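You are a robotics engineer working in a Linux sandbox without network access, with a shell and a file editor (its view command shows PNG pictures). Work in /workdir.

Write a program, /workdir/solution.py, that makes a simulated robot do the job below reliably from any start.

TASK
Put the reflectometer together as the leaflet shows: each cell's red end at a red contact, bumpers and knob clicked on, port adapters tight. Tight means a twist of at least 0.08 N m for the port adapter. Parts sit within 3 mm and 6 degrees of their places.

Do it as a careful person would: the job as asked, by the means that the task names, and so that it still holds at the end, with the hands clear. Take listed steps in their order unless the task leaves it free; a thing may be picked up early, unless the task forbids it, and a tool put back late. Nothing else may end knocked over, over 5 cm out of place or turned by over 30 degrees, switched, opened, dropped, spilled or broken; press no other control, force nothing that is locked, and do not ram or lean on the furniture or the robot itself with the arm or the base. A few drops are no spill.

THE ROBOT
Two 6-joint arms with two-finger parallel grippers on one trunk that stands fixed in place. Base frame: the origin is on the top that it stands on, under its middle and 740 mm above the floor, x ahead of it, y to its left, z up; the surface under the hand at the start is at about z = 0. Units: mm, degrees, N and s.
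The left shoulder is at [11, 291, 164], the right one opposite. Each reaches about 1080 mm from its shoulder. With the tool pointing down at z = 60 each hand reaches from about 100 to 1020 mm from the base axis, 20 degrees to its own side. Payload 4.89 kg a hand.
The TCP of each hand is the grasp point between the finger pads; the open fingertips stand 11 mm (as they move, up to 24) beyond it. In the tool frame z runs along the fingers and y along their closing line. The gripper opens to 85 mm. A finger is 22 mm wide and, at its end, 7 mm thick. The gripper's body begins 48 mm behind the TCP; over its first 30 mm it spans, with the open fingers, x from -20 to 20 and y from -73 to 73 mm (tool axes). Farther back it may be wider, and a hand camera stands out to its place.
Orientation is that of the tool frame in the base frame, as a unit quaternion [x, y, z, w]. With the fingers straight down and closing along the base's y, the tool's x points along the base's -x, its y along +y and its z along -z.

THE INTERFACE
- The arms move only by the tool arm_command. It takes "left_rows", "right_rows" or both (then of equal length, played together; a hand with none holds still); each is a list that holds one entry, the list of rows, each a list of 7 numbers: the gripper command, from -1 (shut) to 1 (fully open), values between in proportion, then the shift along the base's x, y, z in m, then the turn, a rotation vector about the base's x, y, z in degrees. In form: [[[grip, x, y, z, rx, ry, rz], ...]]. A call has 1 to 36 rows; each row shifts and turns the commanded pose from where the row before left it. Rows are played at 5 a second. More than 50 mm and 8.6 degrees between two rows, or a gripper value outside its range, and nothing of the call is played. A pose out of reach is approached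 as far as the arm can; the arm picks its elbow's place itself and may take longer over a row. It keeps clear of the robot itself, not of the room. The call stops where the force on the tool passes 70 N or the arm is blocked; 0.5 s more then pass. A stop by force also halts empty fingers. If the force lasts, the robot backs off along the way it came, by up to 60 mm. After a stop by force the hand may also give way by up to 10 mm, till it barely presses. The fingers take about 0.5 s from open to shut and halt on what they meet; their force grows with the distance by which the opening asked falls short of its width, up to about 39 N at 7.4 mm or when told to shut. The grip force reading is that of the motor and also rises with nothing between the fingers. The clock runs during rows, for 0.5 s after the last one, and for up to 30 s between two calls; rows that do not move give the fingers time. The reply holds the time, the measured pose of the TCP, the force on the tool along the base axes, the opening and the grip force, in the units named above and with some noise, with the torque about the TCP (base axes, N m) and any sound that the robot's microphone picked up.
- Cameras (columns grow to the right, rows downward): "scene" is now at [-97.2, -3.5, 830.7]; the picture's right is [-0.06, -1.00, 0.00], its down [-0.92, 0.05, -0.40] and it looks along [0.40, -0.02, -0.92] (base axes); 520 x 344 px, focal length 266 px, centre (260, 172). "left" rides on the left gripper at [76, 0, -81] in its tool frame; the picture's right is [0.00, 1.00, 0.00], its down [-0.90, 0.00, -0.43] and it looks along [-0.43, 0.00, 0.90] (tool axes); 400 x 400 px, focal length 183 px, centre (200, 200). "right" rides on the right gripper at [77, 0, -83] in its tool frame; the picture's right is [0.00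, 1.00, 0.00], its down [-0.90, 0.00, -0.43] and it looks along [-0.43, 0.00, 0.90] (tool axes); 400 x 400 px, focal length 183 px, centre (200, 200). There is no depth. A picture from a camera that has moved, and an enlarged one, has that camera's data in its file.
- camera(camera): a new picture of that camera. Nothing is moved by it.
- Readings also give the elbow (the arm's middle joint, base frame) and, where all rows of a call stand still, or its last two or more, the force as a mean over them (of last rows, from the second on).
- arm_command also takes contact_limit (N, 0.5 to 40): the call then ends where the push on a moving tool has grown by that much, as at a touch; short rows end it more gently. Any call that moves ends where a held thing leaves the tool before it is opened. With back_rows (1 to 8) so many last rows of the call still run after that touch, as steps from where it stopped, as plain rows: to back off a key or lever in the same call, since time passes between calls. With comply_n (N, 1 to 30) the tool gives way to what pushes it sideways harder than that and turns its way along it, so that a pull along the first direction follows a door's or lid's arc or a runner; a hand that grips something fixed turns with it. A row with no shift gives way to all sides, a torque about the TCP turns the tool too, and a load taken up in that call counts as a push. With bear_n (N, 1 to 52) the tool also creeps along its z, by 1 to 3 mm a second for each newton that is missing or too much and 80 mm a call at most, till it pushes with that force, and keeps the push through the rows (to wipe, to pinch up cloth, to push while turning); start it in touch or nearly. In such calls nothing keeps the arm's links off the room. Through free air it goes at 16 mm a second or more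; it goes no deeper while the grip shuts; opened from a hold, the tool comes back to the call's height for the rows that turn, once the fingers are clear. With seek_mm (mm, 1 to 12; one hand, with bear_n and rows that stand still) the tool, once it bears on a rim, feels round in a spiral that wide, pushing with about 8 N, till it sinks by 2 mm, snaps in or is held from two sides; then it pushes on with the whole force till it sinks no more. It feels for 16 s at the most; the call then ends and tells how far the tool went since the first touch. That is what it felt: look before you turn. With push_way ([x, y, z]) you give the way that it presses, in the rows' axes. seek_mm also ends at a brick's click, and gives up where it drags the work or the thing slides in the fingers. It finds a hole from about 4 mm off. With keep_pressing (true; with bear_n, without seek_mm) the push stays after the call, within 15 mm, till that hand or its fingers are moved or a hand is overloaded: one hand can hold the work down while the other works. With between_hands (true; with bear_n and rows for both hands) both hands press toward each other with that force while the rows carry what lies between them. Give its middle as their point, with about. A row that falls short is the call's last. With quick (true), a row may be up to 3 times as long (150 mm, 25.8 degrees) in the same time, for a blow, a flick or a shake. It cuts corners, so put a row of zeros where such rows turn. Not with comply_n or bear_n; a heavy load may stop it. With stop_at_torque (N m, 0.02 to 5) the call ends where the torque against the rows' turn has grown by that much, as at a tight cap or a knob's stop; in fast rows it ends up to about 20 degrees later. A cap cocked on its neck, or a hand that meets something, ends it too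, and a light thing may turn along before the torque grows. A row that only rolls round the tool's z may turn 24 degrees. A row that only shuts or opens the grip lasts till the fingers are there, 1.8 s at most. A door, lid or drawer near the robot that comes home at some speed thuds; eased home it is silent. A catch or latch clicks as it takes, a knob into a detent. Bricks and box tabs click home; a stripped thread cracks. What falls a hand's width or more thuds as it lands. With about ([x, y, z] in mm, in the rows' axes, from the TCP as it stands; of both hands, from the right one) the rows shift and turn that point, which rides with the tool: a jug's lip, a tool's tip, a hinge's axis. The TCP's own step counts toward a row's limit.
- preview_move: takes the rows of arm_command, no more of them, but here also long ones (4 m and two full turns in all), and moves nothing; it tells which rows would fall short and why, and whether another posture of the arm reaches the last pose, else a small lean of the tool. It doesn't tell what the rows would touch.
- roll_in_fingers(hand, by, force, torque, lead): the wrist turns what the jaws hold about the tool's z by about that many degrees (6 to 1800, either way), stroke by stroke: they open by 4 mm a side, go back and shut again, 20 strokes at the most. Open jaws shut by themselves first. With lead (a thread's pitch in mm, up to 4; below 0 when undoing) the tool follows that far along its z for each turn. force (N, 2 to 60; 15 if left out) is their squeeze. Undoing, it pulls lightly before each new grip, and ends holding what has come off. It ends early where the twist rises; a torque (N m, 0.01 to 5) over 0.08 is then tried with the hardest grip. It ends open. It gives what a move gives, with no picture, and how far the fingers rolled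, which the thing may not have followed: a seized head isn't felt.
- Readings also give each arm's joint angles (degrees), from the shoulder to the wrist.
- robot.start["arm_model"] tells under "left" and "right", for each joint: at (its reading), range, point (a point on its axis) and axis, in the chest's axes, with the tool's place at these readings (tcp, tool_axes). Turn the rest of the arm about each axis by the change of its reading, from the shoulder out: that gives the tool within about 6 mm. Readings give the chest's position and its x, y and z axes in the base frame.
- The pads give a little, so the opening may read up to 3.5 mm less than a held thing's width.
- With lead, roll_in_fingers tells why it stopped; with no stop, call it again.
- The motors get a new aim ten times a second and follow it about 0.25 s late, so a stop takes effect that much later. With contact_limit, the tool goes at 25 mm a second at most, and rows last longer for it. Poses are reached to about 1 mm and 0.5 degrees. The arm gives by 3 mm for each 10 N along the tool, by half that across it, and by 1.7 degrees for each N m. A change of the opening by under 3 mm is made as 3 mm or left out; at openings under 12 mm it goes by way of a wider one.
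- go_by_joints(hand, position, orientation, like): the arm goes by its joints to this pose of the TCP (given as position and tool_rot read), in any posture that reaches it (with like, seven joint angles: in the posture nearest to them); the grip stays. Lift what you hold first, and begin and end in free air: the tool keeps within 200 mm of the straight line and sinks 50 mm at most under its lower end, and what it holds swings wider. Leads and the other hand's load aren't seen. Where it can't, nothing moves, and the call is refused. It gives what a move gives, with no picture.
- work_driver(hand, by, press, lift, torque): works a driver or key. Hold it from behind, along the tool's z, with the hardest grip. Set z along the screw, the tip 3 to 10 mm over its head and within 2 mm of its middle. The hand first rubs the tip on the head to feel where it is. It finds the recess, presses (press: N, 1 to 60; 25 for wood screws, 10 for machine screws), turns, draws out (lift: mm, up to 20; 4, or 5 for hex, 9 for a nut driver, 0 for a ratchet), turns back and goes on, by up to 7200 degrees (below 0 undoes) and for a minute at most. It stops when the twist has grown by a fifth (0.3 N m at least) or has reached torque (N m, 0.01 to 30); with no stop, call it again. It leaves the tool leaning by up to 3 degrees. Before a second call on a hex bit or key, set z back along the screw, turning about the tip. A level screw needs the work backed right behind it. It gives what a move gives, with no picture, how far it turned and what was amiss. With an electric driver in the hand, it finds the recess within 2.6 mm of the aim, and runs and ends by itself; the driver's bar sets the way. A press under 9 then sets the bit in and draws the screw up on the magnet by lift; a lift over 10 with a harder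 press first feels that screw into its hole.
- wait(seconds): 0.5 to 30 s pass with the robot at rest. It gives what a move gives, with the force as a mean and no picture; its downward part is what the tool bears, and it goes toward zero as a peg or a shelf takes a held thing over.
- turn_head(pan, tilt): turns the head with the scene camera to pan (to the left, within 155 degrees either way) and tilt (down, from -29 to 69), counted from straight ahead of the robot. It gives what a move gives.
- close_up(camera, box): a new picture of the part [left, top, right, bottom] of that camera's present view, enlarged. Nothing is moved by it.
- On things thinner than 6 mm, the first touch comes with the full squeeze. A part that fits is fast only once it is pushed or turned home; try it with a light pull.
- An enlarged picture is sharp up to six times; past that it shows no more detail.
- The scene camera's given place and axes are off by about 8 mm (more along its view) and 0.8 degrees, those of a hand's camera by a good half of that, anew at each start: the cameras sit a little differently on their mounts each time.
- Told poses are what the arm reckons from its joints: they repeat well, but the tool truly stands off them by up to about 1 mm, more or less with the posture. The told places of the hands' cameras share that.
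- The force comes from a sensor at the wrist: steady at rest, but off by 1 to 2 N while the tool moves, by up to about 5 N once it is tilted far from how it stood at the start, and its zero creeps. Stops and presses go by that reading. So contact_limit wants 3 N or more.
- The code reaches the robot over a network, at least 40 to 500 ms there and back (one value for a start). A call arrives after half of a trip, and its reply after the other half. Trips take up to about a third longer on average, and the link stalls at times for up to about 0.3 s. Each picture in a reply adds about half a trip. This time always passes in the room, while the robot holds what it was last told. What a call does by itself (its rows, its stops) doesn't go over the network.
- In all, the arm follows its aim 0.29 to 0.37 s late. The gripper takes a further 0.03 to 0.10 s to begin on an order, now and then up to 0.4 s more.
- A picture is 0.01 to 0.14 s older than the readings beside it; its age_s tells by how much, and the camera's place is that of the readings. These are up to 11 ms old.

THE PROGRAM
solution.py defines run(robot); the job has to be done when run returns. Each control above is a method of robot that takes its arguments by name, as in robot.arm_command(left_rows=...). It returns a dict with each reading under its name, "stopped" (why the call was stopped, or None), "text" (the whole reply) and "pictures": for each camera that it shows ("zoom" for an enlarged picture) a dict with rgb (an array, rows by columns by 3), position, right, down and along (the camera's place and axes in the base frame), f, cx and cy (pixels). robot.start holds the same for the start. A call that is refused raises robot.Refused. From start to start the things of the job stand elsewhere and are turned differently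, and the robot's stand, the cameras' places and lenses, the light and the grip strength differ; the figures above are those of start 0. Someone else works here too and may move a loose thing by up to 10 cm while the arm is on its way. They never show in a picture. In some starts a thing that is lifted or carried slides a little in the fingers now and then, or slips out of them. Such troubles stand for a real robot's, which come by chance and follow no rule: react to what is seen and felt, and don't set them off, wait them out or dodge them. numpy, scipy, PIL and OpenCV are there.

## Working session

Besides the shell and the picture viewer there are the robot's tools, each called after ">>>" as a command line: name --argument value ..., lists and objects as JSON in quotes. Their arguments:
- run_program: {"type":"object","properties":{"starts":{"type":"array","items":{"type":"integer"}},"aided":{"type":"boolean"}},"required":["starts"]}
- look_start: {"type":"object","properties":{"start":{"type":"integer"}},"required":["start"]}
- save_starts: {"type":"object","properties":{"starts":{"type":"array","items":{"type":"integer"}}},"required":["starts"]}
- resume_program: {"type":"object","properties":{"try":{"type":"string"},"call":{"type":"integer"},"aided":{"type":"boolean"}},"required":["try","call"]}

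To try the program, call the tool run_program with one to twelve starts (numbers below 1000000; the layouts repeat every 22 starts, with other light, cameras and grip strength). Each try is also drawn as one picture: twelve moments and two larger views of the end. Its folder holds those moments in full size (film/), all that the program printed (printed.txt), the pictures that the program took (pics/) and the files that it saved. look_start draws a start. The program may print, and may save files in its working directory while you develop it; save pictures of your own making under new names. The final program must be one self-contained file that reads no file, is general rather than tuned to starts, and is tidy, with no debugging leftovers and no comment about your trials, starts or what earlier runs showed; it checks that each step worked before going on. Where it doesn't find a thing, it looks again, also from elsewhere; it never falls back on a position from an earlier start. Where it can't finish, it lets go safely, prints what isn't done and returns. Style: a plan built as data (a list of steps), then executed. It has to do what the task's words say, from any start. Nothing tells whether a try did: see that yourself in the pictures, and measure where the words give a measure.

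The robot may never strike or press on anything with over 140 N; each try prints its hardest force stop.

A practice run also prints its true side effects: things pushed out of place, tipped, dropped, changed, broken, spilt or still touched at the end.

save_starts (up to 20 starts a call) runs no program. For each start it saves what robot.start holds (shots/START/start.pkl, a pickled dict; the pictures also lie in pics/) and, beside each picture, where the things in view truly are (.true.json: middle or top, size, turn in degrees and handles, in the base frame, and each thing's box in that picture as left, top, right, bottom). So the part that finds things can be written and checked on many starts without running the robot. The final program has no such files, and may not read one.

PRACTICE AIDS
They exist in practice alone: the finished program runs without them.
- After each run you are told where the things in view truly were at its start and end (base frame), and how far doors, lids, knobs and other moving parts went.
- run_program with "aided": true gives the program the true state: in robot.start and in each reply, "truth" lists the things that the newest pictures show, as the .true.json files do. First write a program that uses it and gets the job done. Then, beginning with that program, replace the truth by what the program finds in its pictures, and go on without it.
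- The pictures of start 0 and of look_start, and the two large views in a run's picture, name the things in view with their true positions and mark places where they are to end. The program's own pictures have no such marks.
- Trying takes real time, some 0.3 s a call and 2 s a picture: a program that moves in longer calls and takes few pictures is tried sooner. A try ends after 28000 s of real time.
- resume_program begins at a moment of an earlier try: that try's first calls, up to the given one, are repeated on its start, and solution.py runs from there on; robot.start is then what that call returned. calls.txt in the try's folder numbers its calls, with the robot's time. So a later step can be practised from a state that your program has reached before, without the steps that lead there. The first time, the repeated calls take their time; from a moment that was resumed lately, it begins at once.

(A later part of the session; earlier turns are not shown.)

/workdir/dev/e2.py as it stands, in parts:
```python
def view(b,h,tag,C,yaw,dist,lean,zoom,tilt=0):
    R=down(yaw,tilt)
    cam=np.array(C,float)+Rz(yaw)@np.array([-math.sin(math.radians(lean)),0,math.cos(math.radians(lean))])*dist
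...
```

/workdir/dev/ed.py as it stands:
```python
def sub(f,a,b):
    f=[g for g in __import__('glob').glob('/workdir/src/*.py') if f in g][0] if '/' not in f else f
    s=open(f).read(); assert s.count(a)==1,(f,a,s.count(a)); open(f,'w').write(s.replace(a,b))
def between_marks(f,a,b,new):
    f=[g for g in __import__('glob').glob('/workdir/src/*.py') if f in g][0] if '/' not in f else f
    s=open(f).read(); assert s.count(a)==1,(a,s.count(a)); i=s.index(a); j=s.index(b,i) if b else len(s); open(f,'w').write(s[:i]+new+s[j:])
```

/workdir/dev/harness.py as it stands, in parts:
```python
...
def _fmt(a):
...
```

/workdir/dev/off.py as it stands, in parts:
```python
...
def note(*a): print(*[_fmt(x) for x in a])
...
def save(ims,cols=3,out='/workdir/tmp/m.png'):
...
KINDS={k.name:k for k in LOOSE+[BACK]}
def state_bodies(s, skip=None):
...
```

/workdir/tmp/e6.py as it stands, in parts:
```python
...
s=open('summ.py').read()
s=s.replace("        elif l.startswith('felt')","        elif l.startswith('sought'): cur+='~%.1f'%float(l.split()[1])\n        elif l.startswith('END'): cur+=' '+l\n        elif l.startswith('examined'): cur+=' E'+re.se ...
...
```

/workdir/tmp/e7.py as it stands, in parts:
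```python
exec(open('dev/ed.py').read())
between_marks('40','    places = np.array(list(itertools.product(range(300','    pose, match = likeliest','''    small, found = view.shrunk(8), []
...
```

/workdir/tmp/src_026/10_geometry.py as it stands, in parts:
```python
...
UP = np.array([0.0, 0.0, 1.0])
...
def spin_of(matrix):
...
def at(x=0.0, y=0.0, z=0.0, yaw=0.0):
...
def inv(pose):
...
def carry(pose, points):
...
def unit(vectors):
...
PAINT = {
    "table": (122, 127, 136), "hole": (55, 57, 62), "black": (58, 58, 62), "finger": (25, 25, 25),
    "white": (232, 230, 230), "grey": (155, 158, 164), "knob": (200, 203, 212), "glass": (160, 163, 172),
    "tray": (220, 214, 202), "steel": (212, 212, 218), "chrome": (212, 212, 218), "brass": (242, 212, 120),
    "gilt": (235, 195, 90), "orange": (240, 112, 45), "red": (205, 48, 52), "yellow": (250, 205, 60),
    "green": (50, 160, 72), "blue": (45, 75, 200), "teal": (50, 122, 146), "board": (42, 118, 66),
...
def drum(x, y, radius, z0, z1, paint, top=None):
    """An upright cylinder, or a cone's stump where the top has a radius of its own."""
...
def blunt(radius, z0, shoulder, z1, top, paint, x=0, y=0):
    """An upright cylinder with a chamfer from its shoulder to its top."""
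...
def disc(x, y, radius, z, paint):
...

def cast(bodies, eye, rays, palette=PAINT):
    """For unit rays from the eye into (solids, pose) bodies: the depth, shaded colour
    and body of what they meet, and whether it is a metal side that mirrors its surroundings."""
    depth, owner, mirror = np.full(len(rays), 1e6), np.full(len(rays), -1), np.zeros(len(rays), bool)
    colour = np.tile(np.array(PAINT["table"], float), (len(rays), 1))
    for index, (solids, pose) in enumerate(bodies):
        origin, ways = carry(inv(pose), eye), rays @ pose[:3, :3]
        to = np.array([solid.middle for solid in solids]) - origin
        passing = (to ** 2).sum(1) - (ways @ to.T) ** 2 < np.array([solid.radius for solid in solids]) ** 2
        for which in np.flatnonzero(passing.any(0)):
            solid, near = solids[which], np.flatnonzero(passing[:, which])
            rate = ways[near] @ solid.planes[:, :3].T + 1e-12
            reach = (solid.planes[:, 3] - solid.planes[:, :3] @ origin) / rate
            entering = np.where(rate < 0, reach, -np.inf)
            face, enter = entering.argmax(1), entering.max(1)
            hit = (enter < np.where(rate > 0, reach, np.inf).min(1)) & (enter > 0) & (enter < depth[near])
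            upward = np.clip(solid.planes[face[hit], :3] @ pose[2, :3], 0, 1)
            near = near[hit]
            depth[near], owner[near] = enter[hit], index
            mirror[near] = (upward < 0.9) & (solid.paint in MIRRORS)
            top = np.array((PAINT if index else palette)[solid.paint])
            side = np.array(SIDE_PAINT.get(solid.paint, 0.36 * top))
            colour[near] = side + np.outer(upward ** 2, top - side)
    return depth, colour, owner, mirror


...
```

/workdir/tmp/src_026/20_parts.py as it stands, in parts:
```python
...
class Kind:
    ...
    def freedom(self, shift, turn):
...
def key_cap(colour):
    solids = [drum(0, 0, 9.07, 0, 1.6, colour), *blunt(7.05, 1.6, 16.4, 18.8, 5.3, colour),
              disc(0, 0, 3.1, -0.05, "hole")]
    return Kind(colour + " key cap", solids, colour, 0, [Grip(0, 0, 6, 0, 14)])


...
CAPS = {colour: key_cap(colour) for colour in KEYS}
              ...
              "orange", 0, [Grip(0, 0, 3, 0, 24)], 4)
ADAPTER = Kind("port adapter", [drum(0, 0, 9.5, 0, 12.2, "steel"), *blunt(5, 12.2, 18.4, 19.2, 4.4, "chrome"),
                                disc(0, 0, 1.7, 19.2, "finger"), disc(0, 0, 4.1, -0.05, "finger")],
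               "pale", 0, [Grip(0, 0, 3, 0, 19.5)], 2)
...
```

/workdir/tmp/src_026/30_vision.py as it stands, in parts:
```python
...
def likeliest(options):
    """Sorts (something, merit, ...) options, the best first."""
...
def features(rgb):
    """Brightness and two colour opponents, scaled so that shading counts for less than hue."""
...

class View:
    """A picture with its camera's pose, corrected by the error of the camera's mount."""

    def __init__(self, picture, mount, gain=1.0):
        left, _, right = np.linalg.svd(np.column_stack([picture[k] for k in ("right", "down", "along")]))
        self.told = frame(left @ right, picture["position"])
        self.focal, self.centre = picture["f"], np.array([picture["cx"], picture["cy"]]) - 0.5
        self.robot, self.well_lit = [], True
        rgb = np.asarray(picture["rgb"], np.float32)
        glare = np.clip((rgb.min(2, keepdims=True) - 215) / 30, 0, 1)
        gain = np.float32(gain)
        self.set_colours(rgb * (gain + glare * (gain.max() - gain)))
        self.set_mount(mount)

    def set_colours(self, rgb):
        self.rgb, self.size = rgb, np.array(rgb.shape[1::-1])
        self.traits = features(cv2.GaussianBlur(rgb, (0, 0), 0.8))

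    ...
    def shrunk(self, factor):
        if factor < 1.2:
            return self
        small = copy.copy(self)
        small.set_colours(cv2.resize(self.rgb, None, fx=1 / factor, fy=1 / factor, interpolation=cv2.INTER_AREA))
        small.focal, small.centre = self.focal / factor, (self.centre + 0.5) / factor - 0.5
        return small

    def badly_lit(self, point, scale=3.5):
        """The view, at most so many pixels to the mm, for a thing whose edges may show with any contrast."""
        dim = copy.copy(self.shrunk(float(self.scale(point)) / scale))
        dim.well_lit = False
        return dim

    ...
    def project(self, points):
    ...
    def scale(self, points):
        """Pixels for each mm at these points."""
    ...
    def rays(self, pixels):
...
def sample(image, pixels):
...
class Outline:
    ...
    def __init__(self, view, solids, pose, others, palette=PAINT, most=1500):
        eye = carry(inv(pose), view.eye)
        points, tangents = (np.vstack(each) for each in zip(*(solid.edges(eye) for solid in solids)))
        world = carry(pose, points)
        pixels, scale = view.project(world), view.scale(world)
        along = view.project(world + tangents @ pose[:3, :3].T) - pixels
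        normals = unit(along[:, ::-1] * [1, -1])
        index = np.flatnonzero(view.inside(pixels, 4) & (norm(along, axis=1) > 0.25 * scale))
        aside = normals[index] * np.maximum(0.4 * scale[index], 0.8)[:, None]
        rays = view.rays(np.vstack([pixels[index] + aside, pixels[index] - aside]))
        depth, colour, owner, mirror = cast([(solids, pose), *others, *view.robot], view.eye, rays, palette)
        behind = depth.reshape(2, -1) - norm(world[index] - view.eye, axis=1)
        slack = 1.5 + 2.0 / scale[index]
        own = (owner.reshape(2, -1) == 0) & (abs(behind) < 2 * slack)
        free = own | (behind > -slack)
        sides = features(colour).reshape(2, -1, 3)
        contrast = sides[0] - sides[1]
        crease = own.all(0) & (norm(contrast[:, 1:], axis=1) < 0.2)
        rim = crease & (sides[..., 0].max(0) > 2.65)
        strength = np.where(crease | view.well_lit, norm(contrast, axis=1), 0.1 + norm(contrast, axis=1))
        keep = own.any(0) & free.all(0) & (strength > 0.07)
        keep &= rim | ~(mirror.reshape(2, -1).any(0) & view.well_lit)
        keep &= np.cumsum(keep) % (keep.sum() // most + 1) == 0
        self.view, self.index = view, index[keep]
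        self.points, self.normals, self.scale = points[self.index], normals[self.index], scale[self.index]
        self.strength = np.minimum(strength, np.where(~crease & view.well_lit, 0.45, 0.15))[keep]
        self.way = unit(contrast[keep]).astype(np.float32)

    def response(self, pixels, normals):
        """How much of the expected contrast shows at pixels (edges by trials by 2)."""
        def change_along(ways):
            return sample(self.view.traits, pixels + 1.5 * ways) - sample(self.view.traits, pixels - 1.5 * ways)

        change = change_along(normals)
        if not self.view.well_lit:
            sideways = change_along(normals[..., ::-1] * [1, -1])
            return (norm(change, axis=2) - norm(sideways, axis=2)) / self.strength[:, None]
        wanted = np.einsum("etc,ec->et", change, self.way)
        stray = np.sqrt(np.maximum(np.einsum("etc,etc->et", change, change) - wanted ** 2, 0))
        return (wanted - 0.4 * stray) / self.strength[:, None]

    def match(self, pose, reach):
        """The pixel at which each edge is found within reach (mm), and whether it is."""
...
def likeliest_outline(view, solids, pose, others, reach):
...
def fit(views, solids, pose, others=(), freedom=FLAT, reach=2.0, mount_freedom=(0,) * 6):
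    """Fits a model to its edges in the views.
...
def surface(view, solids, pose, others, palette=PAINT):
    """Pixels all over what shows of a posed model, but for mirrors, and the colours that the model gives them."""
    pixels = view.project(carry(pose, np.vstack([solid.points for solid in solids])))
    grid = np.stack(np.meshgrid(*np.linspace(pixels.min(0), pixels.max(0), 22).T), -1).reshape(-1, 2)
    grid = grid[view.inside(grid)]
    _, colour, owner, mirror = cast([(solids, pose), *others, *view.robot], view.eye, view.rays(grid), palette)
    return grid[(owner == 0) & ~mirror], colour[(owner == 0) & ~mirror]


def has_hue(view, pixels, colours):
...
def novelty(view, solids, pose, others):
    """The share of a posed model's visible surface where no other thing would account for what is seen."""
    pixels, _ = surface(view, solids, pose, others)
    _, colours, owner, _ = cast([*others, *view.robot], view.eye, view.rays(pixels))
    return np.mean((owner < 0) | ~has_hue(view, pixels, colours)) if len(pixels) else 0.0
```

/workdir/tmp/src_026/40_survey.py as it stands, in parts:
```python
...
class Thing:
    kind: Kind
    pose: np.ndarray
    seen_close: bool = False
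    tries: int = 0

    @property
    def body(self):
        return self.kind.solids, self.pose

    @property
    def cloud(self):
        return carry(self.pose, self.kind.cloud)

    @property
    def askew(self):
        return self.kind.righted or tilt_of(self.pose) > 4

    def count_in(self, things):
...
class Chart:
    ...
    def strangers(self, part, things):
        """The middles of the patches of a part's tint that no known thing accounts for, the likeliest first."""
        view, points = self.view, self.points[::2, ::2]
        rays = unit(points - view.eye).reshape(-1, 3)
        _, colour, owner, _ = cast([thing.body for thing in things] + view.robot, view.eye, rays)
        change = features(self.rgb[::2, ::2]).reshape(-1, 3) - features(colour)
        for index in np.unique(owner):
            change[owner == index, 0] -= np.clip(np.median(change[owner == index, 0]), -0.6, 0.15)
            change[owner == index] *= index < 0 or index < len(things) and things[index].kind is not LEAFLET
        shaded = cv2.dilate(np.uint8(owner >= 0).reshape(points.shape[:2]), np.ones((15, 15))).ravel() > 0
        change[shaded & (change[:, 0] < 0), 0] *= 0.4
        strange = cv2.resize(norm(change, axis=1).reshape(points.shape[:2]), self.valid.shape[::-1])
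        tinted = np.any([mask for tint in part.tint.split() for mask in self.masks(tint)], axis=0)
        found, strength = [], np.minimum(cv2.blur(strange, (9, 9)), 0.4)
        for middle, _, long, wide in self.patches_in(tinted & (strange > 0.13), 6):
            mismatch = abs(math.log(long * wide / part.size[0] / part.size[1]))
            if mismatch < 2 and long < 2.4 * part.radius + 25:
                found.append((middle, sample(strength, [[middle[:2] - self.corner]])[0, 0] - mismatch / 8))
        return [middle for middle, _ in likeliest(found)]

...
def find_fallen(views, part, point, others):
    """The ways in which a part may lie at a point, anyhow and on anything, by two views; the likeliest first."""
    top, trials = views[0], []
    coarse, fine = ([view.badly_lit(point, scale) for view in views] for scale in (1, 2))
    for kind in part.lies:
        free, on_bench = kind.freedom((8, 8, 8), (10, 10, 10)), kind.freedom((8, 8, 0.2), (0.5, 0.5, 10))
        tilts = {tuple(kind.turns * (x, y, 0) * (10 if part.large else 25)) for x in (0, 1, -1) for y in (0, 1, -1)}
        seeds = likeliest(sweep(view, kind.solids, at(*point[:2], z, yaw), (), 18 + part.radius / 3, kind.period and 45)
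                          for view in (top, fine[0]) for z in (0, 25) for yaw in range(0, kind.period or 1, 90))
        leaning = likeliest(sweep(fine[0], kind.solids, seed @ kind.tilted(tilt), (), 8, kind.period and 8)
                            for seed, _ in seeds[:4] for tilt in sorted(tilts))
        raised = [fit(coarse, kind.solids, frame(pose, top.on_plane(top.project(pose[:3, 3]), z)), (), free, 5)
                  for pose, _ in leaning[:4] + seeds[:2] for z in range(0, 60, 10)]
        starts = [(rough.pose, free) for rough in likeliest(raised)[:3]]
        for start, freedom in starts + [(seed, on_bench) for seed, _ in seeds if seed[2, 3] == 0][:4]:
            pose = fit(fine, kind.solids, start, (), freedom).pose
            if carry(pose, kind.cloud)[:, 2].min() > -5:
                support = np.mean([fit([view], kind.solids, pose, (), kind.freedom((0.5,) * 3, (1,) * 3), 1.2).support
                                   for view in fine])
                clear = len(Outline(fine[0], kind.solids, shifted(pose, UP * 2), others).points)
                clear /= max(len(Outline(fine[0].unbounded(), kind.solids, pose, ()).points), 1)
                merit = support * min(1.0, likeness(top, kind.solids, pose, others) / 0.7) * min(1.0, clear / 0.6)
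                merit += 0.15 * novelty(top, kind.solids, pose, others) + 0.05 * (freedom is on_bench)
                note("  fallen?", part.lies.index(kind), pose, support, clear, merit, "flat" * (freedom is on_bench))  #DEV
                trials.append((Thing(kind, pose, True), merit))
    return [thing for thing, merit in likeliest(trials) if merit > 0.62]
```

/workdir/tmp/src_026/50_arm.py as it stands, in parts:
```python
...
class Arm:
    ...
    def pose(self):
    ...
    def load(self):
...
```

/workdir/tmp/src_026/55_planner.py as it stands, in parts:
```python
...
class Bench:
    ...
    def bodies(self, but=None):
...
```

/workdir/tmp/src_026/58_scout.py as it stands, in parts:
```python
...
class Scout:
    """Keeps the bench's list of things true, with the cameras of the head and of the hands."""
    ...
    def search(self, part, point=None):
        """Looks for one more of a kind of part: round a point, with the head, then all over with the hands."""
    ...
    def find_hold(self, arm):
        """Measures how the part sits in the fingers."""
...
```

```bash
cd /workdir && cat > tmp/t27.py <<'E'
"""find_hold regression: t27.py out.pkl"""
exec(open('tmp/t23.py').read().split("if __name__")[0])
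import multiprocessing as mp, collections
class A: pass
def cases():
    out=[]
    for r in sorted(glob.glob('runs/025_*')):
        L=open(r+'/log.txt').read().splitlines(); first=True
        for i,l in enumerate(L):
            if l.startswith('pick'): first='lie 0' in l
            if l.startswith('in hand') and first: out.append((r,re.search(r'fit/(\d+)',L[i+1])[1])); first=False
    return out
def do(c):
    global note
    notes=[]; note=lambda *a: notes.append(a)
    v,d=load('%s/rec/%s.pkl'%c)
    arm=A(); arm.held=KINDS[d['held']]; arm.width=min((g.width for g in arm.held.grips),key=lambda w:abs(w-d['opening']))
    arm.hold=d['hold']; arm.pose=d['tool']; arm.load=Thing(arm.held,arm.pose@arm.hold); arm.look=lambda *a:v
    sc=A(); sc.bench=A(); sc.bench.bodies=lambda:state_bodies(d['state'])
    Scout.find_hold(sc,arm)
    return c,arm.held.name,notes[0][2],notes[-1][1] if len(notes)>1 else 0,inv(d['hold'])@arm.hold
if __name__=='__main__':
    with mp.Pool(2) as P: R=P.map(do,cases())
    pickle.dump(R,open(sys.argv[1],'wb'))
    S=collections.defaultdict(list)
    for x in R: S[x[1]].append(x[2])
    for k,v in S.items(): print('%-16s'%k,np.sort(v)[:7],'med %.2f'%np.median(v))
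    if len(sys.argv)>2:
        D=collections.defaultdict(list)
        for a,b in zip(pickle.load(open(sys.argv[2],'rb')),R):
            ch=inv(a[4])@b[4]; D[a[1]].append(norm(ch[:2,3]))
            if norm(ch[:3,3])>1.0 or norm(spin_of(ch))>2: print(a[0][0][5:],a[0][1],a[1],'old %.2f %.2f'%a[2:4],_fmt(a[4]),'new %.2f %.2f'%b[2:4],_fmt(b[4]))
        print({k:round(np.median(v),2) for k,v in D.items()})
E
cp -r src tmp/src_tmp && cp tmp/src_025/30_vision.py src/ && time python3 tmp/t27.py tmp/hold_old.pkl; cp tmp/src_tmp/30_vision.py src/; rm -r tmp/src_tmp
cat > tmp/e.py <<'E'
exec(open('dev/ed.py').read())
sub('30','''class View:
''','''def sharp_lines(traits):
    """How clearly a sharp edge of any contrast passes each pixel, as a vector at twice the angle of its normal."""
    def squared_slope(image):
        return np.sum((cv2.Sobel(image, -1, 1, 0) + 1j * cv2.Sobel(image, -1, 0, 1)) ** 2, 2) / 64

    slope = squared_slope(traits)
    sharpness = abs(slope) ** 0.5 - 1.2 * abs(squared_slope(cv2.GaussianBlur(traits, (0, 0), 2.5))) ** 0.5
    grain = max(0.003, 1.5 * np.percentile(sharpness, 75))
    return np.float32(unit(np.dstack([slope.real, slope.imag])) * np.clip(sharpness / grain / 2 - 0.5, 0, 1)[..., None])


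class View:
''')
sub('30','self.robot, self.well_lit = [], True','self.robot, self.lines = [], None')
sub('30','''    def set_colours(self, rgb):''','''    @property
    def well_lit(self):
        return self.lines is None

    def set_colours(self, rgb):''')
sub('30','''        return small

''','''        if not self.well_lit:
            lines = cv2.GaussianBlur(self.lines, (0, 0), 0.5 * factor) * max(1.0, 0.8 * factor)
            small.lines = cv2.resize(lines, None, fx=1 / factor, fy=1 / factor, interpolation=cv2.INTER_AREA)
        return small

''')
sub('30','''        dim.well_lit = False
''','''        dim.lines = sharp_lines(dim.traits)
''')
between_marks('30','        def change_along(ways):','        wanted = np.einsum','''        if not self.view.well_lit:
            (a, b), (x, y) = np.moveaxis(sample(self.view.lines, pixels), -1, 0), np.moveaxis(normals, -1, 0)
            return a * (x * x - y * y) + 2 * b * x * y - abs(b * (x * x - y * y) / 2 - a * x * y)
        change = sample(self.view.traits, pixels + 1.5 * normals) - sample(self.view.traits, pixels - 1.5 * normals)
''')
sub('40','''    coarse, fine = ([view.badly_lit(point, scale) for view in views] for scale in (1, 2))
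''','''    sharp = [view.badly_lit(point) for view in views]
    coarse, fine = ([view.shrunk(float(view.scale(point)) / scale) for view in sharp] for scale in (1, 2))
''')
E
python3 tmp/e.py; time python3 tmp/t27.py tmp/hold_new.pkl tmp/hold_old.pkl; python3 tmp/t25.py 026,025_start39,023_start21 '(adapter|cap|bumper):(428|572|591|511|548|607|24|35|118|123|134|139|151|156|182|192|203|218|249|288|315|342)$'
```

```text
cell             [0.59 0.77 0.77 0.78 0.78 0.8  0.8 ] med 0.85
laser module     [0.79 0.83 0.85 0.85 0.87 0.88 0.88] med 0.88
detector module  [0.63 0.86 0.86 0.87 0.88 0.89 0.89] med 0.89
keypad board     [0.51 0.78 0.79 0.79 0.81 0.81 0.81] med 0.81
red key cap      [0.16 0.29 0.53 0.53 0.54 0.57 0.57] med 0.57
blue key cap     [0.19 0.52 0.54 0.54 0.56 0.57 0.58] med 0.59
yellow key cap   [0.51 0.56 0.58 0.59 0.6  0.61 0.61] med 0.61
green key cap    [0.54 0.56 0.56 0.57 0.58 0.58 0.59] med 0.59
display module   [0.74 0.92 0.95 0.96 0.97 0.97 0.97] med 0.97
front shell      [0.74 0.75 0.78 0.79 0.79 0.82 0.82] med 0.82
corner bumper    [0.51 0.52 0.53 0.6  0.61 0.61 0.61] med 0.75
port adapter     [0.78 0.81 0.82 0.84 0.85 0.85 0.87] med 0.88
jog knob         [0.7  0.75 0.81 0.85 0.87 0.89 0.91] med 0.91
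cell             [0.59 0.73 0.75 0.76 0.76 0.76 0.76] med 0.81
laser module     [0.34 0.63 0.63 0.69 0.71 0.73 0.78] med 0.76
detector module  [0.51 0.78 0.81 0.83 0.85 0.86 0.89] med 0.89
keypad board     [0.47 0.71 0.75 0.76 0.77 0.78 0.79] med 0.79
red key cap      [0.18 0.2  0.47 0.49 0.51 0.51 0.51] med 0.51
blue key cap     [0.2  0.44 0.47 0.49 0.51 0.51 0.51] med 0.53
yellow key cap   [0.42 0.45 0.46 0.48 0.5  0.52 0.52] med 0.52
green key cap    [0.39 0.42 0.43 0.44 0.44 0.44 0.48] med 0.46
display module   [0.74 0.75 0.91 0.92 0.94 0.95 0.95] med 0.95
front shell      [0.68 0.69 0.74 0.74 0.77 0.78 0.78] med 0.78
corner bumper    [0.43 0.45 0.49 0.55 0.56 0.58 0.58] med 0.73
port adapter     [0.72 0.75 0.75 0.76 0.76 0.76 0.78] med 0.83
jog knob         [0.73 0.78 0.79 0.85 0.85 0.85 0.87] med 0.87
025_start23 0242 blue key cap old 0.19 0.62 <0.44 1.76 5.16 y0.00 t1.50> new 0.20 0.59 <0.40 1.17 4.24 y0.00 t2.30>
025_start30 0203 red key cap old 0.29 0.58 <1.71 0.86 5.33 y-0.00 t0.03> new 0.20 0.57 <1.22 0.15 3.92 y0.01 t1.10>
025_start46 0442 corner bumper old 0.52 0.86 <-2.48 -1.44 -6.60 y-0.00 t0.24> new 0.45 0.84 <-1.98 -1.20 -5.59 y0.00 t0.66>
025_start51 0360 corner bumper old 0.67 0.83 <-0.56 0.15 0.01 y-0.00 t0.00> new 0.70 0.91 <-2.15 1.26 -2.61 y-0.00 t0.22>
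025_start51 0390 corner bumper old 0.70 0.75 <-1.02 0.78 0.15 y0.00 t0.00> new 0.49 0.85 <-2.18 2.40 -2.08 y-0.00 t0.04>
{'cell': np.float64(0.01), 'laser module': np.float64(0.04), 'detector module': np.float64(0.01), 'keypad board': np.float64(0.02), 'red key cap': np.float64(0.04), 'blue key cap': np.float64(0.02), 'yellow key cap': np.float64(0.02), 'green key cap': np.float64(0.03), 'display module': np.float64(0.01), 'front shell': np.float64(0.01), 'corner bumper': np.float64(0.06), 'port adapter': np.float64(0.01), 'jog knob': np.float64(0.02)}
023s21:428 corner b OK 3s 2 <408 201 -0.0 y-0 t0> 1.00 1.00 1.20 flat next 0 0.89 WAS 2 
023s21:572 port ada OK 8s 0 <369 -175 -0.8 y-0 t2> 0.83 1.00 0.98  next 2 0.82 WAS 0 
023s21:591 port ada OK 7s 0 <355 -149 -2.5 y-0 t2> 0.87 1.00 1.02  next 2 0.75 WAS 0 
025s39:511 port ada OK 9s 1 <451 -209 0.1 y77 t35> 0.74 0.98 0.89  next 3 0.89
025s39:548 port ada -- 8s 3 <395 295 19.0 y-84 t32> 0.44 0.89 0.55  next 3 0.50
025s39:572 port ada -- 4s 0 <571 -189 -0.0 y0 t0> 0.04 0.00 0.05 flat next 1 0.05
025s39:607 port ada OK 8s 3 <453 -208 -0.9 y83 t1> 0.71 1.00 0.86  next 2 0.56
026s42:24 port ada OK 7s 1 <356 -294 0.2 y13 t3> 0.52 1.00 0.67  next 2 0.43 WAS 1 
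026s42:35 port ada OK 10s 1 <357 -294 -1.2 y12 t3> 0.56 1.01 0.71  next 3 0.49
026s42:118 port ada OK 7s 1 <437 -245 -0.0 y-34 t0> 0.64 1.00 0.84 flat next 1 0.46
026s42:123 port ada OK 8s 1 <357 -294 -0.8 y15 t3> 0.55 1.00 0.70  next 3 0.46 WAS 1 
026s42:134 port ada OK 10s 1 <357 -293 -1.4 y12 t1> 0.54 1.00 0.69  next 3 0.53
026s42:139 port ada OK 10s 1 <436 -245 -4.1 y-34 t2> 0.61 1.00 0.76  next 3 0.74 WAS 1 
026s42:151 port ada OK 9s 1 <357 -294 -1.1 y13 t4> 0.60 1.00 0.75  next 3 0.44
026s42:156 port ada OK 7s 1 <438 -245 -0.0 y-35 t0> 0.47 1.00 0.67 flat next 1 0.45
026s42:182 port ada OK 7s 1 <486 -418 -0.0 y-33 t0> 0.50 0.51 0.62 flat next 0 0.36
026s42:192 port ada OK 7s 1 <437 -245 -4.7 y-32 t1> 0.70 1.00 0.85  next 1 0.81 WAS 1 
026s42:203 port ada -- 7s 1 <437 -245 -0.9 y-34 t2> 0.46 1.00 0.61  next 3 0.49
026s42:218 port ada -- 8s 0 <533 -316 2.9 y1 t32> 0.32 0.83 0.44  next 0 0.41
026s42:249 port ada OK 7s 1 <437 -245 -0.8 y-33 t0> 0.62 1.03 0.77  next 0 0.46
026s42:288 red key  OK 3s 2 <298 136 0.0 y0 t0> 0.99 1.00 1.19 flat next 0 0.55 WAS 2 
026s42:315 red key  -- 3s 1 <169 45 -0.0 y83 t0> 0.52 0.50 0.60 flat next 2 0.54 WAS 2 
026s42:342 blue key OK 3s 1 <414 -233 -0.0 y132 t0> 0.59 1.00 0.79 flat next 1 0.59 WAS 1 
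real	0m18.114s
user	0m33.372s
sys	0m0.455s

real	0m16.506s
user	0m31.328s
sys	0m0.459s
```

```bash
cd /workdir && cat > tmp/t28.py <<'E'
exec(open('dev/off.py').read())
def crop(v,sol,p,half=18,size=400,others=(),lines=True):
    P=carry(p,np.mean([s.middle for s in sol],0)); b=v.badly_lit(P); s=b.scale(P); k=size/(2*half*s); c=b.project(P)
    im=np.clip(b.rgb*.7+norm(b.lines,axis=2)[...,None]*70*lines,0,255).astype(np.uint8)
    im=cv2.warpAffine(im,np.array([[k,0,size/2-k*c[0]],[0,k,size/2-k*c[1]]]),(size,size),flags=cv2.INTER_CUBIC)
    o=likeliest_outline(b,sol,p,others,.8)
    if len(o.points):
        px=b.project(carry(p,o.points)); t,f=o.match(p,.6); ok=f&(norm(t-px,axis=1)<.5*o.scale)
        for q,a in zip((px-c)*k+size/2,ok): cv2.circle(im,tuple(np.round(q*8).astype(int)),16,(0,255,0) if a else (255,0,255),-1,cv2.LINE_AA,3)
    return im
def best(v,k,p):
    b=v.badly_lit(p[:3,3])
    return likeliest(fit([b],k.solids,p@at(x,y,0,a),(),k.freedom((3,3,.3),(1,1,5)),1.2) for x in (-1,0,1) for y in (-1,0,1) for a in (-3,0,3))[0]
A=ADAPTER.lies
DATA=[('025_start39',511,A[3],at(452.7,-208.2,0,82.5)),('025_start39',513,A[3],at(452.7,-208.2,0,82.5)),('026_start42',35,A[1],at(357,-293,0,15)),('026_start42',37,A[1],at(357,-293,0,15)),('026_start42',156,A[1],at(437,-245,0,-34)),('026_start42',350,A[1],at(437,-245,0,-34)),('026_start42',8,A[0],at(380.8,-206.4)),('023_start21',572,A[0],at(369,-175)),('026_start42',342,CAPS['blue'].lies[1],at(414,-233,0,132)),('026_start42',350,CAPS['blue'].lies[1],at(414,-233,0,132)),('026_start42',326,CAPS['blue'],at(438.6,-77.8))]
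if __name__=='__main__':
  ims=[]
  for r,n,k,p in DATA:
    v=load('runs/%s/rec/%04d.pkl'%(r,n))[0]; f=best(v,k,p); note(n,f.pose,f.support); ims.append(crop(v,k.solids,f.pose))
  v,d=load('runs/026_start42/rec/0276.pkl'); k=CAPS['red']; f=best(v,k,d['tool']@d['hold']); ims.append(crop(v,k.solids,f.pose))
  save(ims,4)
E
python3 tmp/t28.py
```

```text
511 <452.83 -207.53 -0.01 y80.71 t0.12> 0.75
513 <452.29 -208.16 -0.01 y79.97 t0.10> 0.75
35 <357.30 -292.72 -0.00 y15.17 t0.02> 0.49
37 <357.51 -293.35 0.00 y14.35 t0.01> 0.61
156 <438.17 -244.31 -0.02 y-30.73 t0.08> 0.49
350 <437.02 -245.07 -0.00 y-32.54 t0.11> 0.77
8 <380.58 -206.13 -0.02 y3.00 t0.14> 0.87
572 <369.82 -174.73 0.01 y-3.00 t0.11> 0.79
342 <414.68 -232.67 -0.02 y131.65 t0.07> 0.55
350 <414.08 -232.52 -0.01 y131.81 t0.22> 0.63
326 <438.58 -77.86 -0.04 y0.00 t0.19> 0.72
```

View /workdir/tmp/m.png

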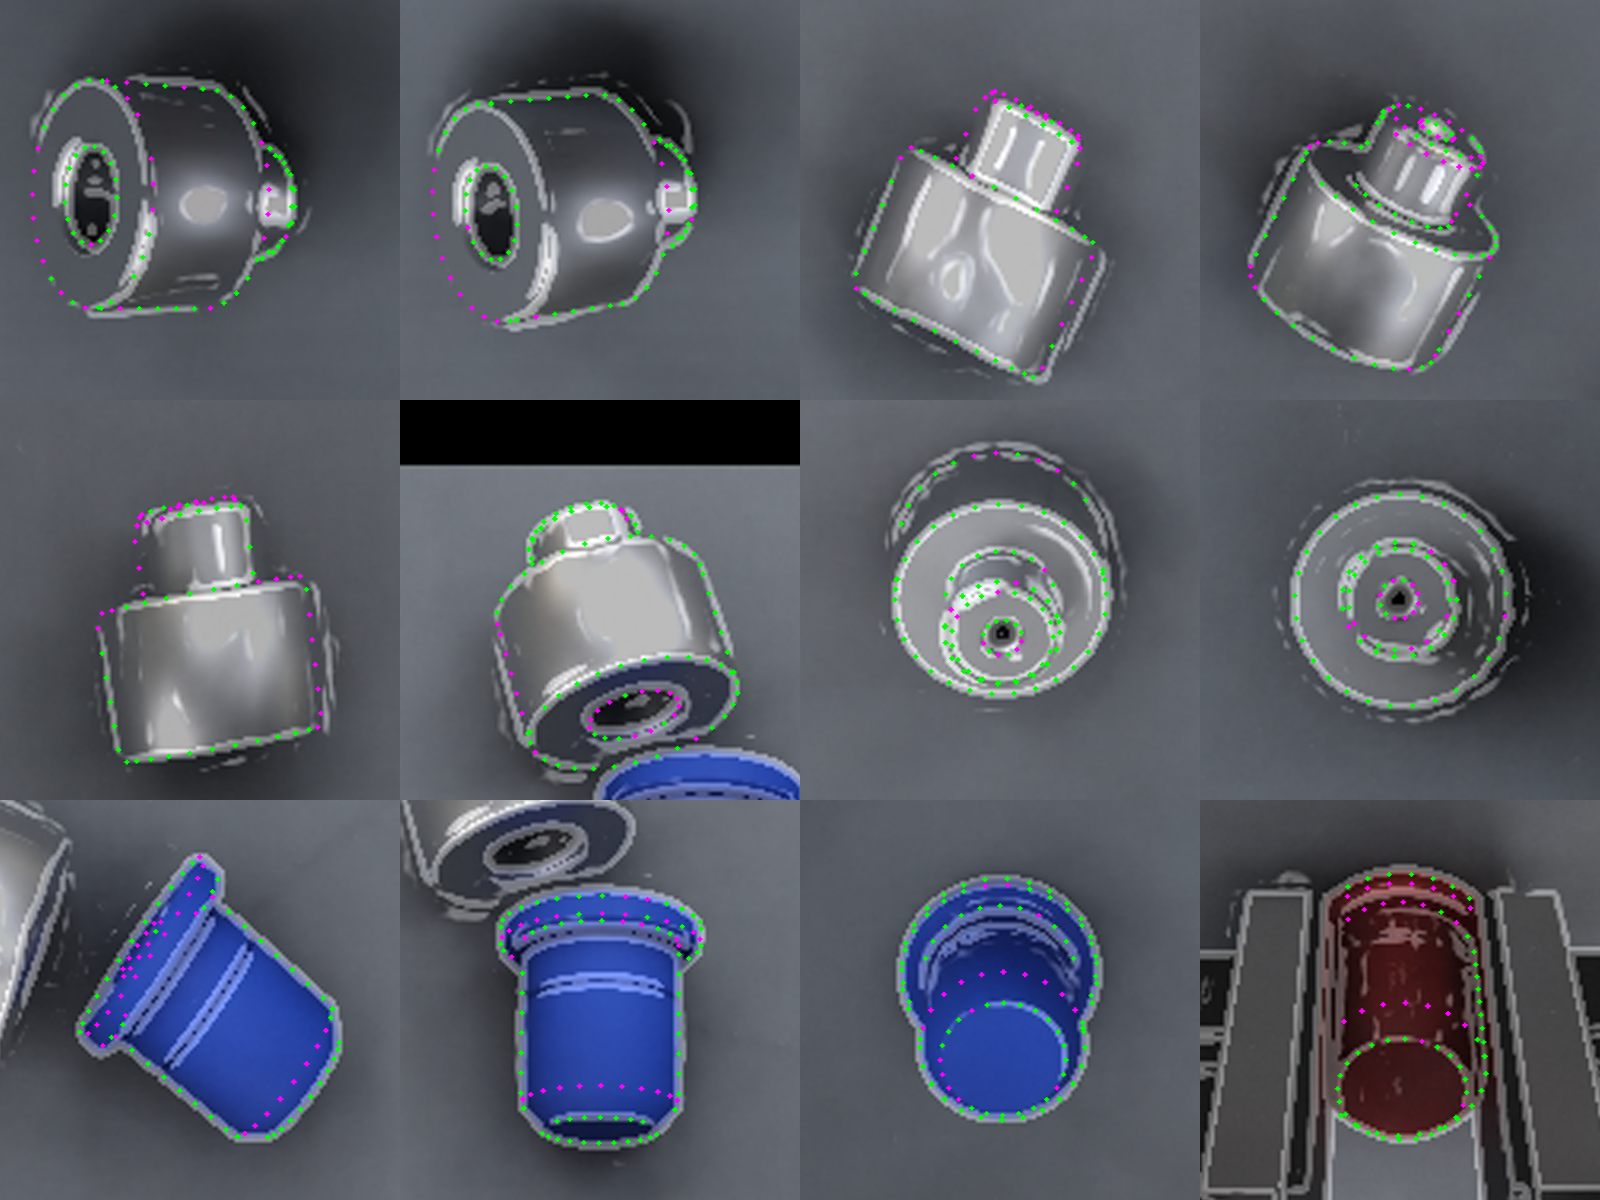

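```bash
cd /workdir && cat > tmp/e.py <<'E'
exec(open('dev/ed.py').read())
between_marks('10','def cast(','    for index, (solids, pose) in enumerate(bodies):','''# For each ray: how far it goes, and the shaded colour, the body and the normal of what it meets,
# and whether that is a metal side that mirrors its surroundings.
Hits = namedtuple("Hits", "depth colour owner normal mirror")


def cast(bodies, eye, rays, palette=PAINT):
    """What unit rays from the eye meet of (solids, pose) bodies."""
    depth, owner, mirror = np.full(len(rays), 1e6), np.full(len(rays), -1), np.zeros(len(rays), bool)
    colour, normal = np.tile(np.array(PAINT["table"], float), (len(rays), 1)), np.tile(UP, (len(rays), 1))
''')
sub('10','''            upward = np.clip(solid.planes[face[hit], :3] @ pose[2, :3], 0, 1)
            near = near[hit]
            depth[near], owner[near] = enter[hit], index
''','''            near = near[hit]
            depth[near], owner[near], normal[near] = enter[hit], index, solid.planes[face[hit], :3] @ pose[:3, :3].T
            upward = np.clip(normal[near, 2], 0, 1)
''')
sub('10','return depth, colour, owner, mirror','return Hits(depth, colour, owner, normal, mirror)')
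between_marks('30','        depth, colour, owner, mirror = cast([(solids, pose)','        keep &= np.cumsum','''        hits = cast([(solids, pose), *others, *view.robot], view.eye, rays, palette)
        depth, colour, owner, facing, mirror = (np.array(np.split(each, 2)) for each in hits)
        behind, slack = depth - norm(world[index] - view.eye, axis=1), 1.5 + 2.0 / scale[index]
        own, sides = (owner == 0) & (abs(behind) < 2 * slack), features(colour)
        contrast, bend = sides[0] - sides[1], norm(facing[0] - facing[1], axis=1)
        crease = own.all(0) & (norm(contrast[:, 1:], axis=1) < 0.2)
        rim, rounded = crease & (sides[..., 0].max(0) > 2.65), crease & (bend > 0.1) & (bend < 0.72)
        strength = norm(contrast, axis=1) + 0.1 * ~(crease | view.well_lit)
        keep = own.any(0) & (own | (behind > -slack)).all(0) & (strength > 0.07) & ~rounded
        keep &= rim | ~(mirror.any(0) & view.well_lit)
''')
sub('30','''    _, colour, owner, mirror = cast([(solids, pose), *others, *view.robot], view.eye, view.rays(grid), palette)
    return grid[(owner == 0) & ~mirror], colour[(owner == 0) & ~mirror]
''','''    hits = cast([(solids, pose), *others, *view.robot], view.eye, view.rays(grid), palette)
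    own = (hits.owner == 0) & ~hits.mirror
    return grid[own], hits.colour[own]
''')
sub('30','''    _, colours, owner, _ = cast([*others, *view.robot], view.eye, view.rays(pixels))
    return np.mean((owner < 0) | ~has_hue(view, pixels, colours)) if len(pixels) else 0.0''','''    hits = cast([*others, *view.robot], view.eye, view.rays(pixels))
    return np.mean((hits.owner < 0) | ~has_hue(view, pixels, hits.colour)) if len(pixels) else 0.0''')
sub('40','_, colour, owner, _ = cast([thing.body','_, colour, owner, _, _ = cast([thing.body')
sub('20','[drum(0, 0, 9.07, 0, 1.6, colour), *blunt(7.05, 1.6, 16.4, 18.8, 5.3, colour),','[drum(0, 0, 9.1, 0, 2.7, colour, 8.9), *blunt(7.05, 2.7, 16.4, 19, 5.3, colour),')
sub('20','''[drum(0, 0, 9.5, 0, 12.2, "steel"), *blunt(5, 12.2, 18.4, 19.2, 4.4, "chrome"),
                                disc(0, 0, 1.7, 19.2, "finger")''','''[drum(0, 0, 9.9, 0, 12, "steel", 9.55), *blunt(5, 12, 18.2, 19, 4.4, "chrome"),
                                disc(0, 0, 1.7, 19, "finger")''')
E
python3 tmp/e.py; python3 tmp/t28.py; python3 tmp/t27.py tmp/hold_new.pkl tmp/hold_old.pkl | cut -c1-200;  python3 tmp/t25.py 026,025_start39,023_start21 '(adapter|cap|bumper):(428|572|591|511|548|607|24|35|118|123|134|139|151|156|182|192|203|218|249|288|315|342)$'
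```

```text
511 <452.83 -207.68 -0.01 y81.10 t0.02> 0.73
513 <452.32 -208.33 -0.01 y80.99 t0.00> 0.78
35 <357.22 -293.10 -0.01 y14.87 t0.07> 0.59
37 <357.70 -293.24 -0.00 y14.75 t0.06> 0.66
156 <437.43 -244.64 -0.01 y-35.86 t0.13> 0.54
350 <436.99 -244.83 -0.00 y-33.67 t0.21> 0.73
8 <380.68 -206.03 -0.04 y3.00 t0.02> 0.88
572 <369.80 -174.72 0.00 y-3.00 t0.14> 0.79
342 <414.75 -232.67 -0.03 y132.29 t0.27> 0.77
350 <414.14 -232.61 -0.02 y132.54 t0.03> 0.86
326 <438.61 -77.86 -0.03 y3.00 t0.33> 0.83
cell             [0.59 0.73 0.75 0.76 0.76 0.76 0.76] med 0.81
laser module     [0.34 0.63 0.63 0.69 0.71 0.73 0.78] med 0.76
detector module  [0.51 0.78 0.81 0.83 0.85 0.86 0.89] med 0.89
keypad board     [0.47 0.71 0.76 0.78 0.8  0.8  0.81] med 0.81
red key cap      [0.18 0.24 0.66 0.69 0.74 0.76 0.76] med 0.76
blue key cap     [0.21 0.65 0.66 0.72 0.73 0.74 0.75] med 0.75
yellow key cap   [0.62 0.65 0.67 0.71 0.74 0.76 0.78] med 0.78
green key cap    [0.56 0.61 0.67 0.71 0.71 0.71 0.71] med 0.71
display module   [0.74 0.75 0.91 0.92 0.94 0.95 0.95] med 0.95
front shell      [0.68 0.69 0.74 0.74 0.77 0.78 0.78] med 0.78
corner bumper    [0.32 0.42 0.59 0.6  0.61 0.62 0.63] med 0.71
port adapter     [0.72 0.73 0.75 0.77 0.78 0.81 0.85] med 0.88
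jog knob         [0.73 0.78 0.79 0.85 0.85 0.85 0.87] med 0.87
025_start22 0451 corner bumper old 0.51 0.87 <-2.69 -0.80 -5.22 y0.00 t0.49> new 0.42 0.87 <-1.71 -0.24 -3.92 y0.00 t0.22>
025_start23 0242 blue key cap old 0.19 0.62 <0.44 1.76 5.16 y0.00 t1.50> new 0.21 0.80 <0.33 -1.36 2.53 y0.00 t1.19>
025_start25 0213 red key cap old 0.64 0.71 <0.27 0.97 -0.22 y0.00 t0.00> new 0.66 0.88 <-0.93 -1.10 -2.88 y0.01 t1.27>
025_start27 0387 corner bumper old 0.53 0.91 <-1.43 1.11 -4.17 y-0.00 t0.25> new 0.59 0.89 <-1.91 1.41 -4.44 y-0.02 t2.08>
025_start27 0445 corner bumper old 0.63 0.73 <0.01 0.68 -0.10 y0.00 t0.00> new 0.63 0.84 <-2.20 -1.44 -4.06 y0.02 t2.07>
025_start28 0504 corner bumper old 0.70 0.64 <-0.63 0.15 -0.00 y0.00 t0.00> new 0.62 0.82 <-1.85 -0.17 -1.37 y0.01 t1.54>
025_start30 0203 red key cap old 0.29 0.58 <1.71 0.86 5.33 y-0.00 t0.03> new 0.18 0.57 <2.82 1.92 6.48 y0.02 t2.12>
025_start30 0392 corner bumper old 0.61 0.76 <0.66 -0.23 0.05 y-0.00 t0.00> new 0.66 0.86 <1.82 -2.02 -2.76 y-0.00 t0.28>
025_start30 0448 corner bumper old 0.60 0.72 <0.32 -0.59 -0.07 y0.00 t0.00> new 0.63 0.85 <-1.61 -1.18 -2.80 y-0.00 t0.03>
025_start39 0394 corner bumper old 0.71 0.00 <-0.71 -0.44 0.05 y-0.00 t0.00> new 0.68 0.90 <-1.80 -1.30 -1.91 y-0.00 t0.09>
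025_start42 0358 corner bumper old 0.72 0.00 <-0.99 0.40 0.15 y-0.00 t0.00> new 0.60 0.87 <-2.85 1.00 -1.82 y-0.02 t2.36>
025_start46 0442 corner bumper old 0.52 0.86 <-2.48 -1.44 -6.60 y-0.00 t0.24> new 0.32 0.84 <-1.88 -1.22 -5.43 y0.00 t1.18>
025_start51 0360 corner bumper old 0.67 0.83 <-0.56 0.15 0.01 y-0.00 t0.00> new 0.67 0.91 <-2.80 1.66 -3.05 y-0.02 t2.27>
025_start51 0390 corner bumper old 0.70 0.75 <-1.02 0.78 0.15 y0.00 t0.00> new 0.61 0.92 <-1.80 1.99 -1.49 y-0.00 t0.32>
{'cell': np.float64(0.01), 'laser module': np.float64(0.04), 'detector module': np.float64(0.01), 'keypad board': np.float64(0.02), 'red key cap': np.float64(0.07), 'blue key cap': np.float64(0.07), '
023s21:428 corner b OK 3s 2 <408 201 -0.0 y-0 t0> 1.00 1.00 1.20 flat next 0 0.86 WAS 2 
023s21:572 port ada OK 8s 0 <369 -175 -0.7 y-0 t2> 0.82 1.00 0.97  next 2 0.66 WAS 0 
023s21:591 port ada OK 7s 0 <355 -149 -2.7 y0 t3> 0.87 1.00 1.02  next 1 0.67 WAS 0 
025s39:511 port ada OK 7s 1 <452 -209 0.1 y79 t33> 0.74 1.01 0.89  next 3 0.86
025s39:548 port ada -- 7s 1 <400 290 3.2 y91 t10> 0.47 1.00 0.50  next 1 0.45
025s39:572 port ada -- 4s 0 <572 -190 -0.0 y-0 t0> 0.03 0.00 0.05 flat next 1 0.05
025s39:607 port ada OK 7s 1 <451 -209 1.4 y75 t34> 0.69 1.00 0.84  next 3 0.80
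026s42:24 port ada OK 7s 1 <357 -293 0.0 y18 t0> 0.50 1.00 0.70 flat next 2 0.41 WAS 1 
026s42:35 port ada OK 7s 1 <357 -294 -1.5 y14 t1> 0.59 1.00 0.74  next 1 0.51
026s42:118 port ada OK 6s 1 <437 -245 -0.0 y-35 t0> 0.58 1.00 0.78 flat next 1 0.44
026s42:123 port ada OK 7s 1 <357 -294 -1.2 y14 t2> 0.62 1.00 0.77  next 1 0.42 WAS 1 
026s42:134 port ada OK 7s 1 <357 -294 -1.9 y14 t2> 0.60 1.00 0.75  next 2 0.44
026s42:139 port ada OK 7s 1 <436 -245 -4.5 y-34 t2> 0.69 1.02 0.84  next 3 0.81 WAS 1 
026s42:151 port ada OK 8s 1 <356 -294 -2.1 y14 t4> 0.59 1.00 0.74  next 3 0.63
026s42:156 port ada OK 7s 1 <438 -245 -0.0 y-34 t0> 0.48 1.04 0.68 flat next 1 0.46
026s42:182 port ada -- 7s 1 <493 -408 -0.0 y-34 t0> 0.45 0.56 0.62 flat next 1 0.41
026s42:192 port ada OK 7s 1 <437 -244 -2.0 y-33 t3> 0.67 1.00 0.82  next 1 0.55 WAS 1 
026s42:203 port ada OK 7s 1 <438 -245 -0.0 y-33 t0> 0.45 1.00 0.65 flat next 3 0.61
026s42:218 port ada -- 8s 1 <511 -310 0.5 y-69 t1> 0.48 0.48 0.39  next 2 0.29
026s42:249 port ada OK 8s 1 <437 -246 -1.7 y-33 t1> 0.62 1.00 0.77  next 3 0.42
026s42:288 red key  OK 3s 2 <298 136 -0.0 y0 t0> 0.97 1.00 1.17 flat next 0 0.56 WAS 2 
026s42:315 red key  -- 4s 1 <170 45 -0.0 y83 t0> 0.43 0.60 0.59 flat next 2 0.51 WAS 2 
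026s42:342 blue key OK 3s 1 <414 -232 -0.9 y133 t5> 0.80 1.00 0.95  next 1 0.56 WAS 1 
```

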